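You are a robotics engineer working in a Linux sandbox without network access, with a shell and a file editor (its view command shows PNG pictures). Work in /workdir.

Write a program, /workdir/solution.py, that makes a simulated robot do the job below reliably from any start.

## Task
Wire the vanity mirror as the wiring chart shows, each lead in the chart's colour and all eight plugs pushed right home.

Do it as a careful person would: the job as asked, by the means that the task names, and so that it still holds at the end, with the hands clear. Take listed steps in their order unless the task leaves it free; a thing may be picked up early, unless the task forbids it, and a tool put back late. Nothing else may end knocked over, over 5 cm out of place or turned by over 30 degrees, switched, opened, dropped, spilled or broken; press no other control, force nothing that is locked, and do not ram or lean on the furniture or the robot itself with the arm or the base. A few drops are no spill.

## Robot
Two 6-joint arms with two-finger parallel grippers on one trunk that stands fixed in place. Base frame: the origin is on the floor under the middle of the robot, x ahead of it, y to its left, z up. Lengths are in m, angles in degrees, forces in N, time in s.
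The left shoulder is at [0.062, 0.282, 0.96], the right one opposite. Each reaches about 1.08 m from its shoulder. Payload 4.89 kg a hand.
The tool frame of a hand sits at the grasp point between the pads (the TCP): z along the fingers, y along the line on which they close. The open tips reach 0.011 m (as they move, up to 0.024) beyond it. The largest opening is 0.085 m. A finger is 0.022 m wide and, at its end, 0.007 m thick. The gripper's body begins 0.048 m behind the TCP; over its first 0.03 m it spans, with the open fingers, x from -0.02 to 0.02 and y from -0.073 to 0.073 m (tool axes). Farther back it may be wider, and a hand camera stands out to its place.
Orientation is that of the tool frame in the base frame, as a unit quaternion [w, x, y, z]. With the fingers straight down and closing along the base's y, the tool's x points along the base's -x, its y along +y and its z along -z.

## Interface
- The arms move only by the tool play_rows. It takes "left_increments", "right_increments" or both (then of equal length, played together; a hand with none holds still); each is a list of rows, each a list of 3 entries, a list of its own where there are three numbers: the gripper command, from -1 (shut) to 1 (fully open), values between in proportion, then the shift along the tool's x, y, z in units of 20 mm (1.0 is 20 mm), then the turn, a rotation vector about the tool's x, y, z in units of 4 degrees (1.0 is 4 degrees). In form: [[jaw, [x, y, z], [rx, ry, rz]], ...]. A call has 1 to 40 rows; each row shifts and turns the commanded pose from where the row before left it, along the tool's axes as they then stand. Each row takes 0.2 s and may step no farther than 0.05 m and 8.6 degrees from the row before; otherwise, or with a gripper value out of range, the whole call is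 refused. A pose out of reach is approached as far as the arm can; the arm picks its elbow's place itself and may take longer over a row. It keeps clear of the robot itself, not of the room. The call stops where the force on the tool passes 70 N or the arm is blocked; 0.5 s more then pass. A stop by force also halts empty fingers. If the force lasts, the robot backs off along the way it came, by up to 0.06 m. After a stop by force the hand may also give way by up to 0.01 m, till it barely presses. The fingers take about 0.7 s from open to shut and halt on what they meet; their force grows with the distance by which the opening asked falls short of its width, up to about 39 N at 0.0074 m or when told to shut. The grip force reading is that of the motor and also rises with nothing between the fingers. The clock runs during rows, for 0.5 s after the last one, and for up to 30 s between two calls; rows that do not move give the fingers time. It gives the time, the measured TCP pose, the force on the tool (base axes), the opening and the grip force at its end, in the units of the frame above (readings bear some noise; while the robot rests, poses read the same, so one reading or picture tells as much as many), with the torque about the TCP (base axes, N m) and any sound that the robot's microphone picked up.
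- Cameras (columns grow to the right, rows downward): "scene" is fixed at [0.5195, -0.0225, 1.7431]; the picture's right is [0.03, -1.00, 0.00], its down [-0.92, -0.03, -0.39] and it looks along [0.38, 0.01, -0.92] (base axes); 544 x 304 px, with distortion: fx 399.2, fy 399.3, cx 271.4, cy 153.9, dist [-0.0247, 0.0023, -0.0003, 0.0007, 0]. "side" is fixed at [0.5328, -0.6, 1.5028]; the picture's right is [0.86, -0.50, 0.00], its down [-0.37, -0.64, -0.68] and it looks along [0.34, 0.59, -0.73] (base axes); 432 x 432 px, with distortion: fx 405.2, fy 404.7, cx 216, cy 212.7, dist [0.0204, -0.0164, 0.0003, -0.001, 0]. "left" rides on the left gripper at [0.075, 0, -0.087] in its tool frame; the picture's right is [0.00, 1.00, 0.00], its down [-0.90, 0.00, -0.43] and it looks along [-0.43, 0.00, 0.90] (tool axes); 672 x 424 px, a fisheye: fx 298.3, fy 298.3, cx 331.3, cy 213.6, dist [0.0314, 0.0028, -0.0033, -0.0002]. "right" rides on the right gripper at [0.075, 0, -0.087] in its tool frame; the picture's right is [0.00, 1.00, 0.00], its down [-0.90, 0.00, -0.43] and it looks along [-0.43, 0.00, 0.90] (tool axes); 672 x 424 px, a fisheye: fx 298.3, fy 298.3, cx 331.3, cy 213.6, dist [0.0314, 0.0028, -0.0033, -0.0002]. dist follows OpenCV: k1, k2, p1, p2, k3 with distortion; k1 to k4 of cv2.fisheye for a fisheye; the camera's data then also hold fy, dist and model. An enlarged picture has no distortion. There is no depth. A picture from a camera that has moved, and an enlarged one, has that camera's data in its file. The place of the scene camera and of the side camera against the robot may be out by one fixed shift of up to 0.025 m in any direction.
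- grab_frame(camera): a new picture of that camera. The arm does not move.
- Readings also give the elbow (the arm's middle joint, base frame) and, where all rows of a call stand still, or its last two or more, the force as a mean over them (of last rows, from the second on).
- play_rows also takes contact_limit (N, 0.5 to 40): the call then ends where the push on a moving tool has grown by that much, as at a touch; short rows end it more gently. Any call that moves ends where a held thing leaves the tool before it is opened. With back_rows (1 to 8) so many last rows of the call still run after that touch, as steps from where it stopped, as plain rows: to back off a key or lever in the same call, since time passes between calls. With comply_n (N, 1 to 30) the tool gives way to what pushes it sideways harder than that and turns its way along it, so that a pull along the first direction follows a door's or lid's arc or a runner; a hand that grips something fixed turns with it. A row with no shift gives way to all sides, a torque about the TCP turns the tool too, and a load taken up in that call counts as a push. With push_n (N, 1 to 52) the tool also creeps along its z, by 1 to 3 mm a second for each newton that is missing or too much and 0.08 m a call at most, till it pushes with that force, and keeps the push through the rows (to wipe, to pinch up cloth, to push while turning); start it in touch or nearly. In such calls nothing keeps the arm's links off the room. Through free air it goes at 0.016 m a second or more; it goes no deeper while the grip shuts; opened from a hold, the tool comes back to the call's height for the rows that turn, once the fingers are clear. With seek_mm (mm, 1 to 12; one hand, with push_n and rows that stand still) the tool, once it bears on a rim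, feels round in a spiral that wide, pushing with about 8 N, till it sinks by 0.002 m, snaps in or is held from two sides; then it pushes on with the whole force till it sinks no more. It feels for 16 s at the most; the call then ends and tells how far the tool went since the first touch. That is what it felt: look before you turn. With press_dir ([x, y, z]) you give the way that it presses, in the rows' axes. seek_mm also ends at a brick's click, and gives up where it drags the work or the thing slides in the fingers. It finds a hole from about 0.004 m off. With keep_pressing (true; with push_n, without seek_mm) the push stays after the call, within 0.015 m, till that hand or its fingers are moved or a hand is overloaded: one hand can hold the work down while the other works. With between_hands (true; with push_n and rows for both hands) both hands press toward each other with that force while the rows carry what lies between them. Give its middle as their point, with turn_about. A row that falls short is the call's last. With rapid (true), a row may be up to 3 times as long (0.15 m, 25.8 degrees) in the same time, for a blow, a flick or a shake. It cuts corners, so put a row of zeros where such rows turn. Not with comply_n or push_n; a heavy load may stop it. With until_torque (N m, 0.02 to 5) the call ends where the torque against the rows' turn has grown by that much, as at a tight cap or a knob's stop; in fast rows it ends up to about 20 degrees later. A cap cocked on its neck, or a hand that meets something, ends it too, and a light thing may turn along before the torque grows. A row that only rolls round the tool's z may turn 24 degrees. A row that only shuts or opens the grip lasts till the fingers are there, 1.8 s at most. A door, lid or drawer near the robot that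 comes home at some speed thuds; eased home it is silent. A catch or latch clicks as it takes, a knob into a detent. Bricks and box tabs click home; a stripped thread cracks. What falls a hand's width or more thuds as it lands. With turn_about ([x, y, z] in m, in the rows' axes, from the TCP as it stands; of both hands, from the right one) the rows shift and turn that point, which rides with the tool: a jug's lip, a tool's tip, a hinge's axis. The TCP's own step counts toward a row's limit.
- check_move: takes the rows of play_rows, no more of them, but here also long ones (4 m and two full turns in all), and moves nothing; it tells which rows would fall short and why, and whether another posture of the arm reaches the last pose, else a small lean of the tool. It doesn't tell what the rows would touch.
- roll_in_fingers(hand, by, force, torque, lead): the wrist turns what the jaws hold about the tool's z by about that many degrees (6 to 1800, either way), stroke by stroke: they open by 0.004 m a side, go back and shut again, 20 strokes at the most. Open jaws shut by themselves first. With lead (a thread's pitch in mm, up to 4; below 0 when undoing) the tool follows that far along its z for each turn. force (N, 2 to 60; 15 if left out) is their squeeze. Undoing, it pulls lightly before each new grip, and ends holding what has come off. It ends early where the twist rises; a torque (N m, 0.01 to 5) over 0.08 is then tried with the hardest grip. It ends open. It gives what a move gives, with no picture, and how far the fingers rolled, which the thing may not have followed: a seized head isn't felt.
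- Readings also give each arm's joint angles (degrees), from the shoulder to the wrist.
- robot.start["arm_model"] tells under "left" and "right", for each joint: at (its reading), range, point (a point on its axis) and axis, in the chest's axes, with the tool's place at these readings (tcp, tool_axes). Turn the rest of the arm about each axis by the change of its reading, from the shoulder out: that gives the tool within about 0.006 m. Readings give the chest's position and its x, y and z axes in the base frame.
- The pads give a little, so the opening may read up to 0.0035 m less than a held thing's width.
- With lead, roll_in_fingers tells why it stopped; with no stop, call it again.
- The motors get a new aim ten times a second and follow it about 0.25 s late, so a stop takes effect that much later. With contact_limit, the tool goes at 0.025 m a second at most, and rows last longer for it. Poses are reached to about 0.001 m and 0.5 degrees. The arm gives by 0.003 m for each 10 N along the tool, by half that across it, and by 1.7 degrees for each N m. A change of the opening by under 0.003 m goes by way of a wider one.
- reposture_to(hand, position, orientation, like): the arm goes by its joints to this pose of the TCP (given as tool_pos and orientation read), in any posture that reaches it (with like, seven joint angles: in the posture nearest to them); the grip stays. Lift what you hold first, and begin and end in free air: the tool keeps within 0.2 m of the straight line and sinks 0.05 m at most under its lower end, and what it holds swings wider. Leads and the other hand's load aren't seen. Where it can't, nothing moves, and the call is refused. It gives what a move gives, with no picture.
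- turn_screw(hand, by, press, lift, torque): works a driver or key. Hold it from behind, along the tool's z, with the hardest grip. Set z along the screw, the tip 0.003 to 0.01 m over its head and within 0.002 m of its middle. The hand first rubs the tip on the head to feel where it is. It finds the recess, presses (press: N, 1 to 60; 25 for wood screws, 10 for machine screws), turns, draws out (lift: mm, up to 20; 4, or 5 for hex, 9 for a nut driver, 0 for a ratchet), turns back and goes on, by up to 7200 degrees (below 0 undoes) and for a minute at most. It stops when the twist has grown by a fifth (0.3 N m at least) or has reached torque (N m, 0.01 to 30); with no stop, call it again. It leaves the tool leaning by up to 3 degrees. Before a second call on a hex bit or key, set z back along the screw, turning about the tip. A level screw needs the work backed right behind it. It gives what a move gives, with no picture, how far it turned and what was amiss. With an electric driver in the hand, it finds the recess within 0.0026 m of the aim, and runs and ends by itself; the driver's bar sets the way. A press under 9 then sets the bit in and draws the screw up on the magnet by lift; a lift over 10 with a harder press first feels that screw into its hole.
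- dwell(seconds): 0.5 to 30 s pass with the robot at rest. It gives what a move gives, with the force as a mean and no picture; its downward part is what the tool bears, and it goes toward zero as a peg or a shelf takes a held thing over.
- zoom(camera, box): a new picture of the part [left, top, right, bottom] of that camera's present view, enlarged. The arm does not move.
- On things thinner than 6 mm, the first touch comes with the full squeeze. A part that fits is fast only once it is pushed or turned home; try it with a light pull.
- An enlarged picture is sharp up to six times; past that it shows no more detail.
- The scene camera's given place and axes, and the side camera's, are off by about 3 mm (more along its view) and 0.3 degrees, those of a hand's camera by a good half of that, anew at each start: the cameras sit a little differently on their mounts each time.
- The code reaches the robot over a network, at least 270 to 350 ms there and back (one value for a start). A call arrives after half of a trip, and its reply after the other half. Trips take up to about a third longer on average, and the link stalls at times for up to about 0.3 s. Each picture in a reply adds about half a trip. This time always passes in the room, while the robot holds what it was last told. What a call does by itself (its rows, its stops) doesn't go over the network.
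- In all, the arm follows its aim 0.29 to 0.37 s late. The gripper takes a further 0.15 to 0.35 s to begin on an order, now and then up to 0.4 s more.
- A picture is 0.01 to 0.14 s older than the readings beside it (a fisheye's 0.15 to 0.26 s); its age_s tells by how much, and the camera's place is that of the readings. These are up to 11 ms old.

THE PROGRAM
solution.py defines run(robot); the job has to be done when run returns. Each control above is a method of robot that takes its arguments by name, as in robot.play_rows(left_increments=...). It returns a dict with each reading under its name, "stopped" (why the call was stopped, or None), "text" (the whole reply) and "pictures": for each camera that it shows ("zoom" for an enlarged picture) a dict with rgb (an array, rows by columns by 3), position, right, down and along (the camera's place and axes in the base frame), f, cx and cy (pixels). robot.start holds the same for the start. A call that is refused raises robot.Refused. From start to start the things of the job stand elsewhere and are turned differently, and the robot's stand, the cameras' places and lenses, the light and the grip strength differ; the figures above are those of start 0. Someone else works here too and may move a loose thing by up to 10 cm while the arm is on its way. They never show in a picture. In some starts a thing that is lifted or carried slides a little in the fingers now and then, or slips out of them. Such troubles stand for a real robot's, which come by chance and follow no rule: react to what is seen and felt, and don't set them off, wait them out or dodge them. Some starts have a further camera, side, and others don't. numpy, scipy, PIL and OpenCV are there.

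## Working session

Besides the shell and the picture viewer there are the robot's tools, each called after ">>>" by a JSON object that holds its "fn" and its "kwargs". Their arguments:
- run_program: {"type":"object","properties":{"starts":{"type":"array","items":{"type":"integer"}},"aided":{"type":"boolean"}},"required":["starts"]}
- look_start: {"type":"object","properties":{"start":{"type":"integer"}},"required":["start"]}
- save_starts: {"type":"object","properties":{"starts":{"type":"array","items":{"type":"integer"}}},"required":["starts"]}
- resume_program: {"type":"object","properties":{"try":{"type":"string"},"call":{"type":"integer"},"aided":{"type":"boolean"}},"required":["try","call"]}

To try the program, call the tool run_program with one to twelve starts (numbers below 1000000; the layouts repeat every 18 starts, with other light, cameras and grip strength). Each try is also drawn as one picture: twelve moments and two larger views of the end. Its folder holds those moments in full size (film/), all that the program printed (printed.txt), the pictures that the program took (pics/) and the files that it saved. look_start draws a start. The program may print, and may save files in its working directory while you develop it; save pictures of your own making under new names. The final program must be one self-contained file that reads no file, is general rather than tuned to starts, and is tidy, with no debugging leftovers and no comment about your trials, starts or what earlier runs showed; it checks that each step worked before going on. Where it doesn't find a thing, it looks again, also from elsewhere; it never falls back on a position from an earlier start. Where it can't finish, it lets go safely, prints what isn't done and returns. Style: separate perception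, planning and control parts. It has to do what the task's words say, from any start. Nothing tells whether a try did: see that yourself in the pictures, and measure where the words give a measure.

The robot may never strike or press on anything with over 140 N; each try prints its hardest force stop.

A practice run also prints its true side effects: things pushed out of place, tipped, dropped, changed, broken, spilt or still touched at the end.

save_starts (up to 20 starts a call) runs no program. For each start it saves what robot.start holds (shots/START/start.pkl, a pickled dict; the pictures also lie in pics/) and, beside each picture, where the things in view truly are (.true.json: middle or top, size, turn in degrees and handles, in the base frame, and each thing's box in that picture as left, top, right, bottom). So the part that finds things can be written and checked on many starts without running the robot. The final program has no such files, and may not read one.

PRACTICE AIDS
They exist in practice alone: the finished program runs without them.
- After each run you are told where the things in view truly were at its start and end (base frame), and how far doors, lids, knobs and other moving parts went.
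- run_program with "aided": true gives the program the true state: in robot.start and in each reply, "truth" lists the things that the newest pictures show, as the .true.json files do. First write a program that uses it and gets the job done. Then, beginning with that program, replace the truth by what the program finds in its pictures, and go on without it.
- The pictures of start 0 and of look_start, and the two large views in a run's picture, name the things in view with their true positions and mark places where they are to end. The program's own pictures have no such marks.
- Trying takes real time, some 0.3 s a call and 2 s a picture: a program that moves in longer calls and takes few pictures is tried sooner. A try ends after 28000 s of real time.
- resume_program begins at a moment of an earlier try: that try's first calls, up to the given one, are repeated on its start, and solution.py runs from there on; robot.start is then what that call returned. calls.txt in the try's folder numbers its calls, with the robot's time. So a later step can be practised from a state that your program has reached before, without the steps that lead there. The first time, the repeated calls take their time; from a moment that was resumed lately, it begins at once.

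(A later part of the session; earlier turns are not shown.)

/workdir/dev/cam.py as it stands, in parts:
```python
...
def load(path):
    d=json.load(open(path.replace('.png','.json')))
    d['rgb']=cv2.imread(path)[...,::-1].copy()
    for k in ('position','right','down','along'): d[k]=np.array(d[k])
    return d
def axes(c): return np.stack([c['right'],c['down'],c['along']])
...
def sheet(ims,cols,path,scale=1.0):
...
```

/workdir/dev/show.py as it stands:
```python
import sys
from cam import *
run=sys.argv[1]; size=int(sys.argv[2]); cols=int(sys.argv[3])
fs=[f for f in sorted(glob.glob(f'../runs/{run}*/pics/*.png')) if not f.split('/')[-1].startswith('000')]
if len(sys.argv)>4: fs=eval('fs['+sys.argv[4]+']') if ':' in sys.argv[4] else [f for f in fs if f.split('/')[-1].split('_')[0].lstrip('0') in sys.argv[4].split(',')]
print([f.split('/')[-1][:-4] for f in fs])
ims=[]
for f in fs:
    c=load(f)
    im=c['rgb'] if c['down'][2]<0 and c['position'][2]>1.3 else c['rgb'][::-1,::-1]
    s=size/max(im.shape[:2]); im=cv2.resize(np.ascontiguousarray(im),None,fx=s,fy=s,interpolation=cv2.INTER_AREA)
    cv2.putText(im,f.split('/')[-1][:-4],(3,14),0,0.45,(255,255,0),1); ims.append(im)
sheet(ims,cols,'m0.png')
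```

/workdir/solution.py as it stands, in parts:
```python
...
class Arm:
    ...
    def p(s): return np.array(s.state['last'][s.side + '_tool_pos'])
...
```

```bash
mkdir -p /workdir/src; cd /workdir/src; cat > a_head.py <<'E'
"""Wire the vanity mirror: four leads, eight barrel plugs.

Parts: data of the product and the hand, geometry, perception (pictures to poses),
planning (poses to grasps and routes), control (routes to motion), and the job.
Lengths are in m and angles in degrees.
"""
import itertools
from dataclasses import dataclass

import cv2
import numpy as np
from scipy import ndimage, optimize
from scipy.spatial.transform import Rotation

E
cat > c_geom.py <<'E'
# ----------------------------------------------------------------------------
# Geometry
# ----------------------------------------------------------------------------

UP = np.array([0.0, 0.0, 1.0])


def unit(v):
    return v / np.linalg.norm(v, axis=-1, keepdims=True)


def heading(yaw, rise=0.0):
    """Unit vector with this compass angle and elevation."""
    y, r = np.radians([yaw, rise])
    return np.array([np.cos(y) * np.cos(r), np.sin(y) * np.cos(r), np.sin(r)])


def yaw_of(v):
    return float(np.degrees(np.arctan2(v[1], v[0])))


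def rise_of(v):
    return float(np.degrees(np.arctan2(v[2], np.hypot(v[0], v[1]))))


def near_angle(angle, reference):
    """The same direction as angle, written within half a turn of reference."""
    return reference + (angle - reference + 180.0) % 360.0 - 180.0


@dataclass
class Pose:
    """A tool pose with a level closing line.

    At pitch 0 the fingers point down and the camera looks toward the heading yaw;
    a positive pitch swings the fingers that way. yaw counts on past half a turn.
    """
    p: np.ndarray
    yaw: float
    pitch: float

    @property
    def R(self):
        along = heading(self.yaw, self.pitch - 90.0)
        closing = heading(self.yaw + 90.0)
        return np.column_stack([np.cross(closing, along), closing, along])

    def shifted(self, by):
        return Pose(self.p + by, self.yaw, self.pitch)

    def at_height(self, z):
        return Pose(np.array([self.p[0], self.p[1], z]), self.yaw, self.pitch)

    def toward(self, other, share):
        return Pose(self.p + share * (other.p - self.p), self.yaw + share * (other.yaw - self.yaw),
                    self.pitch + share * (other.pitch - self.pitch))


def pose_placing(tool_point, place, yaw, pitch):
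    """The pose that brings a point of the tool frame to a place."""
    pose = Pose(np.zeros(3), yaw, pitch)
    return pose.shifted(place - pose.R @ tool_point)


class View:
    """A picture and the camera that took it. Rows of axes: right, down, along."""

    def __init__(self, picture):
        self.rgb = picture["rgb"]
        self.position = np.array(picture["position"], float)
        self.axes = np.array([picture[k] for k in ("right", "down", "along")], float)
        self.focal = np.array([picture["f"], picture.get("fy", picture["f"])], float)
        self.centre = np.array([picture["cx"], picture["cy"]], float)
        self.fisheye = np.array(picture["dist"], float) if picture.get("model") == "fisheye" else None

    def corrected(self, shift, turn):
        """This view with its camera shifted and turned (radians) along its own axes."""
        view = object.__new__(View)
        view.__dict__.update(self.__dict__)
        view.position = self.position + shift @ self.axes
        view.axes = Rotation.from_rotvec(turn).as_matrix().T @ self.axes
        return view

    def local(self, points):
        return (points - self.position) @ self.axes.T

    def pixels(self, local):
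        if self.fisheye is None:
            return local[..., :2] / np.maximum(local[..., 2:], 1e-6) * self.focal + self.centre
        radius = np.maximum(np.hypot(local[..., 0], local[..., 1]), 1e-9)
        angle = np.arctan2(radius, local[..., 2])
        bent = angle * np.polyval([*self.fisheye[::-1], 1.0], angle ** 2)
        return local[..., :2] * (bent / radius)[..., None] * self.focal + self.centre

    def project(self, points):
        return self.pixels(self.local(points))

    def rays(self, pixels):
        flat = (np.asarray(pixels, float) - self.centre) / self.focal
        if self.fisheye is not None:
            flat = cv2.fisheye.undistortPoints(flat.reshape(1, -1, 2), np.eye(3), self.fisheye).reshape(flat.shape)
        return unit(np.concatenate([flat, np.ones(flat.shape[:-1] + (1,))], -1) @ self.axes)

    def on_plane(self, pixels, point, normal):
        rays = self.rays(pixels)
        return self.position + rays * (((point - self.position) @ normal) / (rays @ normal))[..., None]

    def shows(self, points, margin=2.0):
        pixels = self.project(points)
        size = np.array(self.rgb.shape[1::-1])
        return np.all((pixels >= margin) & (pixels <= size - 1 - margin), -1) & (self.local(points)[..., 2] > 0)

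    def sample(self, points, image=None):
        """The picture (or an image of its size) at a grid of points."""
        pixels = self.project(points).astype(np.float32)
        return cv2.remap(self.rgb if image is None else image, pixels[..., 0], pixels[..., 1],
                         cv2.INTER_LINEAR, borderMode=cv2.BORDER_REPLICATE)


def grid(centre, across, down, width, height, step):
    """Points of a flat patch, as rows by columns by 3."""
    columns = np.arange(-width / 2, width / 2 + step / 2, step)
    rows = np.arange(-height / 2, height / 2 + step / 2, step)
    return centre + columns[None, :, None] * across + rows[:, None, None] * down


def triangulate(origins, rays):
    """The point nearest to these rays, and its largest distance from one."""
    origins, rays = np.array(origins), np.array(rays)
    across = np.eye(3) - rays[:, :, None] * rays[:, None, :]
    point = np.linalg.solve(across.sum(0) + 1e-9 * np.eye(3), np.einsum("nij,nj->i", across, origins))
    return point, np.linalg.norm(np.cross(point - origins, rays), axis=1).max()


E
cat > ../dev/e7.py <<'E'
def run(robot):
    import pickle
    st={'last':robot.start}
    lens={h:View(robot.start['pictures'][h]) for h in ('left','right')}
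    CAM=np.array([0.075,0,-0.087])
    AX=np.array([[0,1,0],[-0.9025,0,-0.4307],[-0.4307,0,0.9025]])
    log=[]
    def cur(h):
        r=st['last'];q=r[h+'_orientation'];R=Rotation.from_quat([q[1],q[2],q[3],q[0]]).as_matrix()
        j=r[h+'_joint angles'];s=1 if h=='left' else -1
        yaw=near_angle(yaw_of(R[:,1])-90,s*(j[6]-j[0]))
        pitch=np.degrees(np.arctan2(R[:,2]@heading(yaw),-R[2,2]))
        return Pose(np.array(r[h+'_tool_pos']),yaw,pitch),R
    def go(h,t):
        c,R=cur(h);p=c.p
        n=int(max(1,np.ceil(max(np.linalg.norm(t.p-c.p)/0.04,np.hypot(t.yaw-c.yaw,t.pitch-c.pitch)/7.5))))
        rows=[]
        for i in range(1,n+1):
            q=c.toward(t,i/n)
            rows.append([1.0,(R.T@(q.p-p)/0.02).tolist(),(Rotation.from_matrix(R.T@q.R).as_rotvec(degrees=True)/4).tolist()]);p,R=q.p,q.R
        rows+=[[1.0,[0,0,0],[0,0,0]]]*2
        st['last']=r=robot.play_rows(**{h+'_increments':rows})
        e=np.linalg.norm(cur(h)[0].p-t.p)
        if e>0.008 or r['stopped']: print('short',h,t,e,r['stopped'])
    def snap(h,tag,target=None,half=None):
        if target is None: r=robot.grab_frame(camera=h);pic=r['pictures'][h]
        else:
            c,R=cur(h);loc=AX@(R.T@(target-c.p)-CAM);px=lens[h].pixels(loc)
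            hp=max(56,298*np.arctan(half/np.linalg.norm(loc)))
            b=[int(max(0,px[0]-hp)),int(max(0,px[1]-hp)),int(min(672,px[0]+hp)),int(min(424,px[1]+hp))]
            r=robot.zoom(camera=h,box=b);pic=r['pictures']['zoom']
        log.append(dict(tag=tag,hand=h,pic=pic,truth=r.get('truth'),read={k:v for k,v in st['last'].items() if k not in('pictures','text','truth','arm_model')}))
        return r
    def look(h,tag,target,yaw,pitch,dist,angle,half,side=0):
        tp=CAM+dist*np.array([-np.sin(np.radians(angle)),0,np.cos(np.radians(angle))])+[0,side,0]
        go(h,pose_placing(tp,target,yaw,pitch)); return snap(h,tag,target,half)
    tr=list(robot.start['truth'])
    for h,s in (('right',-1),('left',1)):
        go(h,Pose(np.array([0.66,0.22*s,1.05]),0,25)); tr+=snap(h,'first')['truth']
    m=[t for t in tr if 'mirror' in t['name']]
    if m: M=np.array(m[0]['centre'])
    else:
        w=[t['centre'] for t in tr if t['name']=='white lead'];M=np.array([np.mean([a[0] for a in w]),(max(a[1] for a in w)+min(a[1] for a in w))/2,0]);print('guess',M)
    O=np.array([M[0]-0.055,M[1],0.7745])
    go('right',Pose(np.array([0.5,-0.5,1.05]),0,0))
    for h,s in (('left',1),('right',-1)):
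        Y=np.array([0,s,0.])
        look(h,'blue',O+0.02*Y,0,25,0.22,25,0.13)
        look(h,'outer',O+0.16*Y,0,25,0.22,25,0.13)
        look(h,'cal',O+0.10*Y,-40*s,20,0.19,27,0.09)
        look(h,'cal',O+0.10*Y,0,-5,0.18,42,0.09)
        look(h,'cal',O+0.10*Y,40*s,20,0.19,27,0.09)
        look(h,'cal',O+0.10*Y,0,45,0.22,15,0.09)
        if s==1: look(h,'chart',O+[0.42,-0.03,0.1],0,50,0.5,15,0.24)
        T=O+[0.03,0,-0.0255]+0.39*Y
        go(h,Pose(np.array([O[0]-0.02,O[1]+0.385*s,1.02]),-90*s,0)); r=snap(h,'side',T,0.27)
        for t in [t for t in r['truth'] if 'plug' in t['name'] and t['centre'][0]<O[0] and (t['centre'][1]-O[1])*s>0][:2]:
            c=np.array(t['centre'])
            look(h,'plug',c,-150*s,10,0.17,12,0.05,side=0.07); look(h,'plug',c,-150*s,10,0.17,12,0.05)
        c,_=cur(h); go(h,c.at_height(0.95))
        go(h,Pose(np.array([0.5,0.5*s,1.05]),0,0))
    pickle.dump(log,open('log.pkl','wb'))
E
cd ..; cat src/a_head.py src/c_geom.py dev/e7.py > solution.py
```

```text
(no output)
```

>>> {"fn": "run_program", "kwargs": {"starts": [1], "aided": true}}

```text
start 1: the program ran to its end; ended at 97 s after 55 calls; force stops 0; side effects: none; picture: runs/009_start1/film.png
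truly, at the start (base frame, m): black lead middle [0.807, 0.309, 0.746]; black plug middle [0.666, 0.309, 0.749], turned -90.0 degrees; black plug middle [0.948, 0.309, 0.749], turned -90.0 degrees; white lead middle [0.819, 0.267, 0.746]; white plug middle [0.643, 0.273, 0.749], turned -92.0 degrees; white plug middle [0.994, 0.26, 0.749], turned -92.0 degrees; red lead middle [0.779, -0.358, 0.747]; red plug middle [0.643, -0.321, 0.749], turned -99.0 degrees; red plug middle [0.904, -0.419, 0.749], turned -120.0 degrees; white lead middle [0.824, -0.376, 0.746]; white plug middle [0.649, -0.381, 0.749], turned -91.0 degrees; white plug middle [0.999, -0.358, 0.749], turned -85.0 degrees; vanity mirror back middle [0.817, -0.029, 0.77], turned -89.0 degrees
truly, at the end (base frame, m): black lead middle [0.807, 0.309, 0.746]; black plug middle [0.666, 0.309, 0.749], turned -90.0 degrees; black plug middle [0.948, 0.309, 0.749], turned -90.0 degrees; white lead middle [0.819, 0.267, 0.746]; white plug middle [0.643, 0.273, 0.749], turned -92.0 degrees; white plug middle [0.994, 0.26, 0.749], turned -92.0 degrees; red lead middle [0.779, -0.358, 0.747]; red plug middle [0.643, -0.321, 0.749], turned -99.0 degrees; red plug middle [0.904, -0.419, 0.749], turned -120.0 degrees; white lead middle [0.824, -0.376, 0.746]; white plug middle [0.649, -0.381, 0.749], turned -91.0 degrees; white plug middle [0.999, -0.358, 0.749], turned -85.0 degrees
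```

```bash
cd /workdir/dev; ls ../runs/009*; python3 show.py 009 260 6
```

```text
calls.txt
film
film.png
log.pkl
pics
printed.txt
solution.py
['002_right', '004_left', '009_zoom', '011_zoom', '014_zoom', '016_zoom', '019_zoom', '021_zoom', '024_zoom', '026_zoom', '029_zoom', '031_zoom', '033_zoom', '036_zoom', '041_zoom', '044_zoom', '046_zoom', '049_zoom', '051_zoom', '054_zoom', '056_zoom', '059_zoom', '061_zoom', '063_zoom', '066_zoom']
```

View /workdir/dev/m0.png

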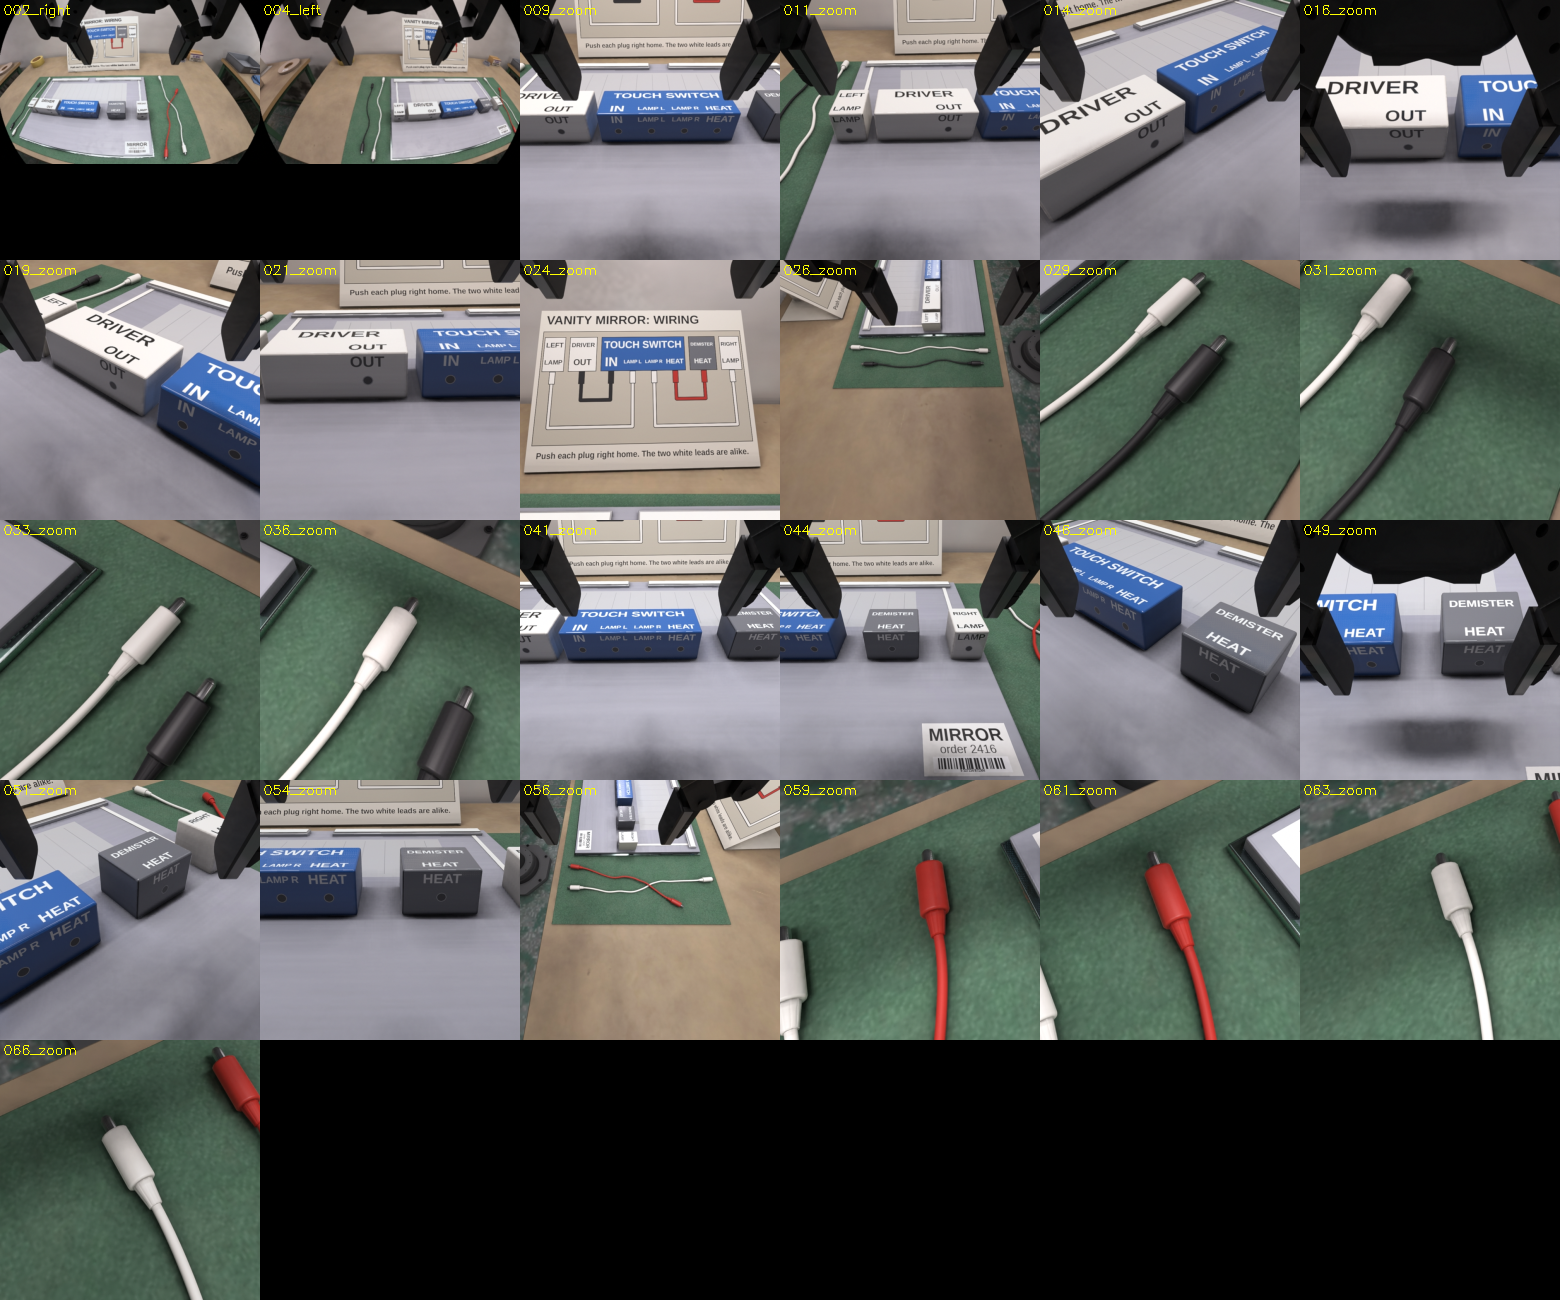

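```bash
cd /workdir; python3 - <<'E'
s=open('dev/e7.py').read()
s=s.replace("int(max(0,px[1]-hp))","int(max(0,px[1]-hp/4))").replace("int(min(424,px[1]+hp))","int(min(424,px[1]+hp/4))").replace("T,0.27)","T,0.25)")
s=s.replace("look(h,'blue',O+0.02*Y,0,25,0.22,25,0.13)","look(h,'blue',O+0.02*Y,0,30,0.22,23,0.13)").replace("look(h,'outer',O+0.16*Y,0,25,0.22,25,0.13)","look(h,'outer',O+0.16*Y,0,30,0.22,23,0.13)")
open('dev/e7.py','w').write(s)
E
cat src/a_head.py src/c_geom.py dev/e7.py > solution.py
```

```text
(no output)
```

>>> {"fn": "run_program", "kwargs": {"starts": [3,4,5,10,11,12,14,15,16,17], "aided": true}}

```text
start 3: the program ran to its end; ended at 97 s after 55 calls; force stops 0; side effects: none; picture: runs/010_start3/film.png
truly, at the start (base frame, m): black lead middle [0.746, 0.368, 0.75]; black plug middle [0.63, 0.32, 0.749], turned 90.0 degrees; black plug middle [0.783, 0.485, 0.746], turned 180.0 degrees; white lead middle [0.819, 0.275, 0.746]; white plug middle [0.644, 0.256, 0.749], turned -84.0 degrees; white plug middle [0.994, 0.295, 0.749], turned -84.0 degrees; red lead middle [0.8, -0.331, 0.755]; red plug middle [0.68, -0.399, 0.749], turned -68.0 degrees; red plug middle [0.894, -0.227, 0.763], turned -28.0 degrees; white lead middle [0.824, -0.385, 0.746]; white plug middle [0.651, -0.351, 0.749], turned -102.0 degrees; white plug middle [0.995, -0.424, 0.749], turned -104.0 degrees; vanity mirror back middle [0.824, -0.045, 0.77], turned -90.0 degrees
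truly, at the end (base frame, m): black lead middle [0.746, 0.368, 0.75]; black plug middle [0.63, 0.32, 0.749], turned 90.0 degrees; black plug middle [0.783, 0.485, 0.746], turned 180.0 degrees; white lead middle [0.819, 0.275, 0.746]; white plug middle [0.644, 0.256, 0.749], turned -84.0 degrees; white plug middle [0.994, 0.295, 0.749], turned -84.0 degrees; red lead middle [0.8, -0.331, 0.755]; red plug middle [0.68, -0.399, 0.749], turned -68.0 degrees; red plug middle [0.894, -0.227, 0.763], turned -28.0 degrees; white lead middle [0.824, -0.385, 0.746]; white plug middle [0.651, -0.351, 0.749], turned -102.0 degrees; white plug middle [0.995, -0.424, 0.749], turned -104.0 degrees

start 4: the program ran to its end; ended at 97 s after 55 calls; force stops 0; side effects: none; picture: runs/010_start4/film.png
truly, at the start (base frame, m): black lead middle [0.85, 0.383, 0.746]; black plug middle [0.71, 0.38, 0.749], turned -89.0 degrees; black plug middle [0.991, 0.386, 0.749], turned -89.0 degrees; white lead middle [0.868, 0.28, 0.746]; white plug middle [0.693, 0.295, 0.749], turned -95.0 degrees; white plug middle [1.043, 0.266, 0.749], turned -95.0 degrees; red lead middle [0.859, -0.337, 0.746]; red plug middle [0.727, -0.387, 0.749], turned -67.0 degrees; red plug middle [0.992, -0.288, 0.749], turned -70.0 degrees; white lead middle [0.871, -0.324, 0.75]; white plug middle [0.695, -0.322, 0.749], turned 91.0 degrees; white plug middle [1.047, -0.334, 0.749], turned 83.0 degrees; vanity mirror back middle [0.875, -0.023, 0.77], turned -90.0 degrees
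truly, at the end (base frame, m): black lead middle [0.85, 0.383, 0.746]; black plug middle [0.71, 0.38, 0.749], turned -89.0 degrees; black plug middle [0.991, 0.386, 0.749], turned -89.0 degrees; white lead middle [0.868, 0.28, 0.746]; white plug middle [0.693, 0.295, 0.749], turned -95.0 degrees; white plug middle [1.043, 0.266, 0.749], turned -95.0 degrees; red lead middle [0.859, -0.337, 0.746]; red plug middle [0.727, -0.387, 0.749], turned -67.0 degrees; red plug middle [0.992, -0.288, 0.749], turned -70.0 degrees; white lead middle [0.871, -0.324, 0.75]; white plug middle [0.695, -0.322, 0.749], turned 91.0 degrees; white plug middle [1.047, -0.334, 0.749], turned 83.0 degrees

start 5: the program ran to its end; ended at 95 s after 55 calls; force stops 0; side effects: none; picture: runs/010_start5/film.png
truly, at the start (base frame, m): black lead middle [0.896, 0.28, 0.746]; black plug middle [0.755, 0.272, 0.749], turned -87.0 degrees; black plug middle [1.037, 0.287, 0.749], turned -87.0 degrees; white lead middle [0.868, 0.163, 0.746]; white plug middle [0.692, 0.163, 0.749], turned -90.0 degrees; white plug middle [1.044, 0.162, 0.749], turned -90.0 degrees; red lead middle [0.887, -0.454, 0.746]; red plug middle [0.747, -0.445, 0.749], turned -93.0 degrees; red plug middle [1.028, -0.462, 0.749], turned -93.0 degrees; white lead middle [0.878, -0.41, 0.746]; white plug middle [0.702, -0.401, 0.749], turned -93.0 degrees; white plug middle [1.053, -0.42, 0.749], turned -93.0 degrees
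truly, at the end (base frame, m): black lead middle [0.896, 0.28, 0.746]; black plug middle [0.755, 0.272, 0.749], turned -87.0 degrees; black plug middle [1.037, 0.287, 0.749], turned -87.0 degrees; white lead middle [0.868, 0.163, 0.746]; white plug middle [0.692, 0.163, 0.749], turned -90.0 degrees; white plug middle [1.044, 0.162, 0.749], turned -90.0 degrees; red lead middle [0.887, -0.454, 0.746]; red plug middle [0.747, -0.445, 0.749], turned -93.0 degrees; red plug middle [1.028, -0.462, 0.749], turned -93.0 degrees; white lead middle [0.878, -0.41, 0.746]; white plug middle [0.702, -0.401, 0.749], turned -93.0 degrees; white plug middle [1.053, -0.42, 0.749], turned -93.0 degrees

start 10: the program ran to its end; ended at 97 s after 55 calls; force stops 0; side effects: none; picture: runs/010_start10/film.png
truly, at the start (base frame, m): black lead middle [0.817, 0.187, 0.746]; black plug middle [0.677, 0.183, 0.749], turned -89.0 degrees; black plug middle [0.958, 0.19, 0.749], turned -89.0 degrees; white lead middle [0.829, 0.125, 0.746]; white plug middle [0.654, 0.136, 0.749], turned -94.0 degrees; white plug middle [1.005, 0.113, 0.749], turned -94.0 degrees; red lead middle [0.826, -0.512, 0.746]; red plug middle [0.687, -0.536, 0.749], turned -80.0 degrees; red plug middle [0.965, -0.489, 0.749], turned -80.0 degrees; white lead middle [0.82, -0.455, 0.746]; white plug middle [0.644, -0.455, 0.749], turned -90.0 degrees; white plug middle [0.996, -0.455, 0.749], turned -90.0 degrees; vanity mirror back middle [0.803, -0.176, 0.77], turned -90.0 degrees
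truly, at the end (base frame, m): black lead middle [0.817, 0.187, 0.746]; black plug middle [0.677, 0.183, 0.749], turned -89.0 degrees; black plug middle [0.958, 0.19, 0.749], turned -89.0 degrees; white lead middle [0.829, 0.125, 0.746]; white plug middle [0.654, 0.136, 0.749], turned -94.0 degrees; white plug middle [1.005, 0.113, 0.749], turned -94.0 degrees; red lead middle [0.826, -0.512, 0.746]; red plug middle [0.687, -0.536, 0.749], turned -80.0 degrees; red plug middle [0.965, -0.489, 0.749], turned -80.0 degrees; white lead middle [0.82, -0.455, 0.746]; white plug middle [0.644, -0.455, 0.749], turned -90.0 degrees; white plug middle [0.996, -0.455, 0.749], turned -90.0 degrees

start 11: the program ran to its end; ended at 100 s after 55 calls; force stops 0; side effects: none; picture: runs/010_start11/film.png
truly, at the start (base frame, m): black lead middle [0.799, 0.364, 0.746]; black plug middle [0.66, 0.386, 0.749], turned -99.0 degrees; black plug middle [0.938, 0.342, 0.749], turned -99.0 degrees; white lead middle [0.822, 0.307, 0.746]; white plug middle [0.646, 0.317, 0.749], turned -93.0 degrees; white plug middle [0.997, 0.298, 0.749], turned -93.0 degrees; red lead middle [0.807, -0.345, 0.746]; red plug middle [0.671, -0.356, 0.749], turned -94.0 degrees; red plug middle [0.944, -0.33, 0.749], turned -91.0 degrees; white lead middle [0.832, -0.323, 0.752]; white plug middle [0.659, -0.294, 0.749], turned -90.0 degrees; white plug middle [1.003, -0.368, 0.749], turned -107.0 degrees
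truly, at the end (base frame, m): black lead middle [0.799, 0.364, 0.746]; black plug middle [0.66, 0.386, 0.749], turned -99.0 degrees; black plug middle [0.938, 0.342, 0.749], turned -99.0 degrees; white lead middle [0.822, 0.307, 0.746]; white plug middle [0.646, 0.317, 0.749], turned -93.0 degrees; white plug middle [0.997, 0.298, 0.749], turned -93.0 degrees; red lead middle [0.807, -0.345, 0.746]; red plug middle [0.671, -0.356, 0.749], turned -94.0 degrees; red plug middle [0.944, -0.33, 0.749], turned -91.0 degrees; white lead middle [0.832, -0.323, 0.752]; white plug middle [0.659, -0.294, 0.749], turned -90.0 degrees; white plug middle [1.003, -0.368, 0.749], turned -107.0 degrees

start 12: the program ran to its end; ended at 103 s after 55 calls; force stops 0; side effects: none; picture: runs/010_start12/film.png
truly, at the start (base frame, m): black lead middle [0.851, 0.218, 0.746]; black plug middle [0.71, 0.217, 0.749], turned -90.0 degrees; black plug middle [0.992, 0.217, 0.749], turned -90.0 degrees; white lead middle [0.819, 0.146, 0.746]; white plug middle [0.644, 0.132, 0.749], turned -85.0 degrees; white plug middle [0.994, 0.159, 0.749], turned -86.0 degrees; red lead middle [0.785, -0.513, 0.746]; red plug middle [0.647, -0.54, 0.749], turned -79.0 degrees; red plug middle [0.924, -0.486, 0.749], turned -79.0 degrees; white lead middle [0.83, -0.47, 0.746]; white plug middle [0.654, -0.483, 0.749], turned -86.0 degrees; white plug middle [1.005, -0.457, 0.749], turned -86.0 degrees
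truly, at the end (base frame, m): black lead middle [0.851, 0.218, 0.746]; black plug middle [0.71, 0.217, 0.749], turned -90.0 degrees; black plug middle [0.992, 0.217, 0.749], turned -90.0 degrees; white lead middle [0.819, 0.146, 0.746]; white plug middle [0.644, 0.132, 0.749], turned -85.0 degrees; white plug middle [0.994, 0.159, 0.749], turned -86.0 degrees; red lead middle [0.785, -0.513, 0.746]; red plug middle [0.647, -0.54, 0.749], turned -79.0 degrees; red plug middle [0.924, -0.486, 0.749], turned -79.0 degrees; white lead middle [0.83, -0.47, 0.746]; white plug middle [0.654, -0.483, 0.749], turned -86.0 degrees; white plug middle [1.005, -0.457, 0.749], turned -86.0 degrees

start 14: the program ran to its end; ended at 98 s after 55 calls; force stops 0; side effects: none; picture: runs/010_start14/film.png
truly, at the start (base frame, m): black lead middle [0.837, 0.283, 0.746]; black plug middle [0.697, 0.294, 0.749], turned -94.0 degrees; black plug middle [0.977, 0.272, 0.749], turned -95.0 degrees; white lead middle [0.825, 0.22, 0.746]; white plug middle [0.65, 0.221, 0.749], turned -90.0 degrees; white plug middle [1.001, 0.218, 0.749], turned -90.0 degrees; red lead middle [0.794, -0.476, 0.746]; red plug middle [0.654, -0.467, 0.749], turned -94.0 degrees; red plug middle [0.934, -0.485, 0.749], turned -94.0 degrees; white lead middle [0.82, -0.426, 0.746]; white plug middle [0.645, -0.436, 0.749], turned -87.0 degrees; white plug middle [0.995, -0.416, 0.749], turned -87.0 degrees; vanity mirror back middle [0.82, -0.077, 0.77], turned -90.0 degrees
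truly, at the end (base frame, m): black lead middle [0.837, 0.283, 0.746]; black plug middle [0.697, 0.294, 0.749], turned -94.0 degrees; black plug middle [0.977, 0.272, 0.749], turned -95.0 degrees; white lead middle [0.825, 0.22, 0.746]; white plug middle [0.65, 0.221, 0.749], turned -90.0 degrees; white plug middle [1.001, 0.218, 0.749], turned -90.0 degrees; red lead middle [0.794, -0.476, 0.746]; red plug middle [0.654, -0.467, 0.749], turned -94.0 degrees; red plug middle [0.934, -0.485, 0.749], turned -94.0 degrees; white lead middle [0.82, -0.426, 0.746]; white plug middle [0.645, -0.436, 0.749], turned -87.0 degrees; white plug middle [0.995, -0.416, 0.749], turned -87.0 degrees

start 15: the program ran to its end; ended at 97 s after 55 calls; force stops 0; side effects: none; picture: runs/010_start15/film.png
truly, at the start (base frame, m): black lead middle [0.947, 0.338, 0.746]; black plug middle [0.807, 0.345, 0.749], turned -93.0 degrees; black plug middle [1.088, 0.331, 0.749], turned -93.0 degrees; white lead middle [0.917, 0.288, 0.746]; white plug middle [0.746, 0.331, 0.749], turned -104.0 degrees; white plug middle [1.087, 0.245, 0.749], turned -104.0 degrees; red lead middle [0.944, -0.414, 0.746]; red plug middle [0.804, -0.421, 0.749], turned -87.0 degrees; red plug middle [1.085, -0.407, 0.749], turned -87.0 degrees; white lead middle [0.918, -0.387, 0.746]; white plug middle [0.743, -0.404, 0.749], turned -85.0 degrees; white plug middle [1.093, -0.371, 0.749], turned -85.0 degrees
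truly, at the end (base frame, m): black lead middle [0.947, 0.338, 0.746]; black plug middle [0.807, 0.345, 0.749], turned -93.0 degrees; black plug middle [1.088, 0.331, 0.749], turned -93.0 degrees; white lead middle [0.917, 0.288, 0.746]; white plug middle [0.746, 0.331, 0.749], turned -104.0 degrees; white plug middle [1.087, 0.245, 0.749], turned -104.0 degrees; red lead middle [0.944, -0.414, 0.746]; red plug middle [0.804, -0.421, 0.749], turned -87.0 degrees; red plug middle [1.085, -0.407, 0.749], turned -87.0 degrees; white lead middle [0.918, -0.387, 0.746]; white plug middle [0.743, -0.404, 0.749], turned -85.0 degrees; white plug middle [1.093, -0.371, 0.749], turned -85.0 degrees

start 16: the program ran to its end; ended at 96 s after 55 calls; force stops 0; side effects: none; picture: runs/010_start16/film.png
truly, at the start (base frame, m): black lead middle [0.845, 0.418, 0.746]; black plug middle [0.705, 0.432, 0.749], turned -96.0 degrees; black plug middle [0.985, 0.404, 0.749], turned -96.0 degrees; white lead middle [0.815, 0.353, 0.746]; white plug middle [0.64, 0.345, 0.749], turned -87.0 degrees; white plug middle [0.991, 0.362, 0.749], turned -87.0 degrees; red lead middle [0.846, -0.297, 0.746]; red plug middle [0.706, -0.298, 0.749], turned -89.0 degrees; red plug middle [0.987, -0.295, 0.749], turned -89.0 degrees; white lead middle [0.83, -0.255, 0.746]; white plug middle [0.654, -0.257, 0.749], turned -89.0 degrees; white plug middle [1.005, -0.252, 0.749], turned -89.0 degrees; vanity mirror back middle [0.81, 0.031, 0.77], turned -90.0 degrees
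truly, at the end (base frame, m): black lead middle [0.845, 0.418, 0.746]; black plug middle [0.705, 0.432, 0.749], turned -96.0 degrees; black plug middle [0.985, 0.404, 0.749], turned -96.0 degrees; white lead middle [0.815, 0.353, 0.746]; white plug middle [0.64, 0.345, 0.749], turned -87.0 degrees; white plug middle [0.991, 0.362, 0.749], turned -87.0 degrees; red lead middle [0.846, -0.297, 0.746]; red plug middle [0.706, -0.298, 0.749], turned -89.0 degrees; red plug middle [0.987, -0.295, 0.749], turned -89.0 degrees; white lead middle [0.83, -0.255, 0.746]; white plug middle [0.654, -0.257, 0.749], turned -89.0 degrees; white plug middle [1.005, -0.252, 0.749], turned -89.0 degrees

start 17: the program ran to its end; ended at 98 s after 55 calls; force stops 0; side effects: none; picture: runs/010_start17/film.png
truly, at the start (base frame, m): black lead middle [0.827, 0.288, 0.746]; black plug middle [0.686, 0.281, 0.749], turned -87.0 degrees; black plug middle [0.967, 0.294, 0.749], turned -87.0 degrees; white lead middle [0.82, 0.205, 0.746]; white plug middle [0.644, 0.205, 0.749], turned -90.0 degrees; white plug middle [0.996, 0.205, 0.749], turned -90.0 degrees; red lead middle [0.8, -0.476, 0.747]; red plug middle [0.665, -0.443, 0.749], turned -108.0 degrees; red plug middle [0.941, -0.485, 0.749], turned -87.0 degrees; white lead middle [0.834, -0.444, 0.746]; white plug middle [0.663, -0.484, 0.749], turned -78.0 degrees; white plug middle [1.006, -0.407, 0.749], turned -78.0 degrees; vanity mirror back middle [0.81, -0.084, 0.77], turned -90.0 degrees
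truly, at the end (base frame, m): black lead middle [0.827, 0.288, 0.746]; black plug middle [0.686, 0.281, 0.749], turned -87.0 degrees; black plug middle [0.967, 0.294, 0.749], turned -87.0 degrees; white lead middle [0.82, 0.205, 0.746]; white plug middle [0.644, 0.205, 0.749], turned -90.0 degrees; white plug middle [0.996, 0.205, 0.749], turned -90.0 degrees; red lead middle [0.8, -0.476, 0.747]; red plug middle [0.665, -0.443, 0.749], turned -108.0 degrees; red plug middle [0.941, -0.485, 0.749], turned -87.0 degrees; white lead middle [0.834, -0.444, 0.746]; white plug middle [0.663, -0.484, 0.749], turned -78.0 degrees; white plug middle [1.006, -0.407, 0.749], turned -78.0 degrees
```

```bash
cd /workdir/dev; cat ../runs/01*/printed.txt; python3 - <<'E'
from cam import *
import pickle
ims=[];ch=[]
for f in sorted(glob.glob('../runs/01*/log.pkl')):
    for e in pickle.load(open(f,'rb')):
        if e['tag']=='side': ims.append(e['pic']['rgb'][::-1,::-1][150:480].copy()); cv2.putText(ims[-1],f.split('/')[2],(3,24),0,0.8,(255,255,0),2)
        if e['tag']=='chart': ch.append(e['pic']['rgb'][::-1,::-1])
sheet(ims,4,'m0.png',0.6); sheet(ch,5,'m1.png',0.35)
E
```

```text
(no output)
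```

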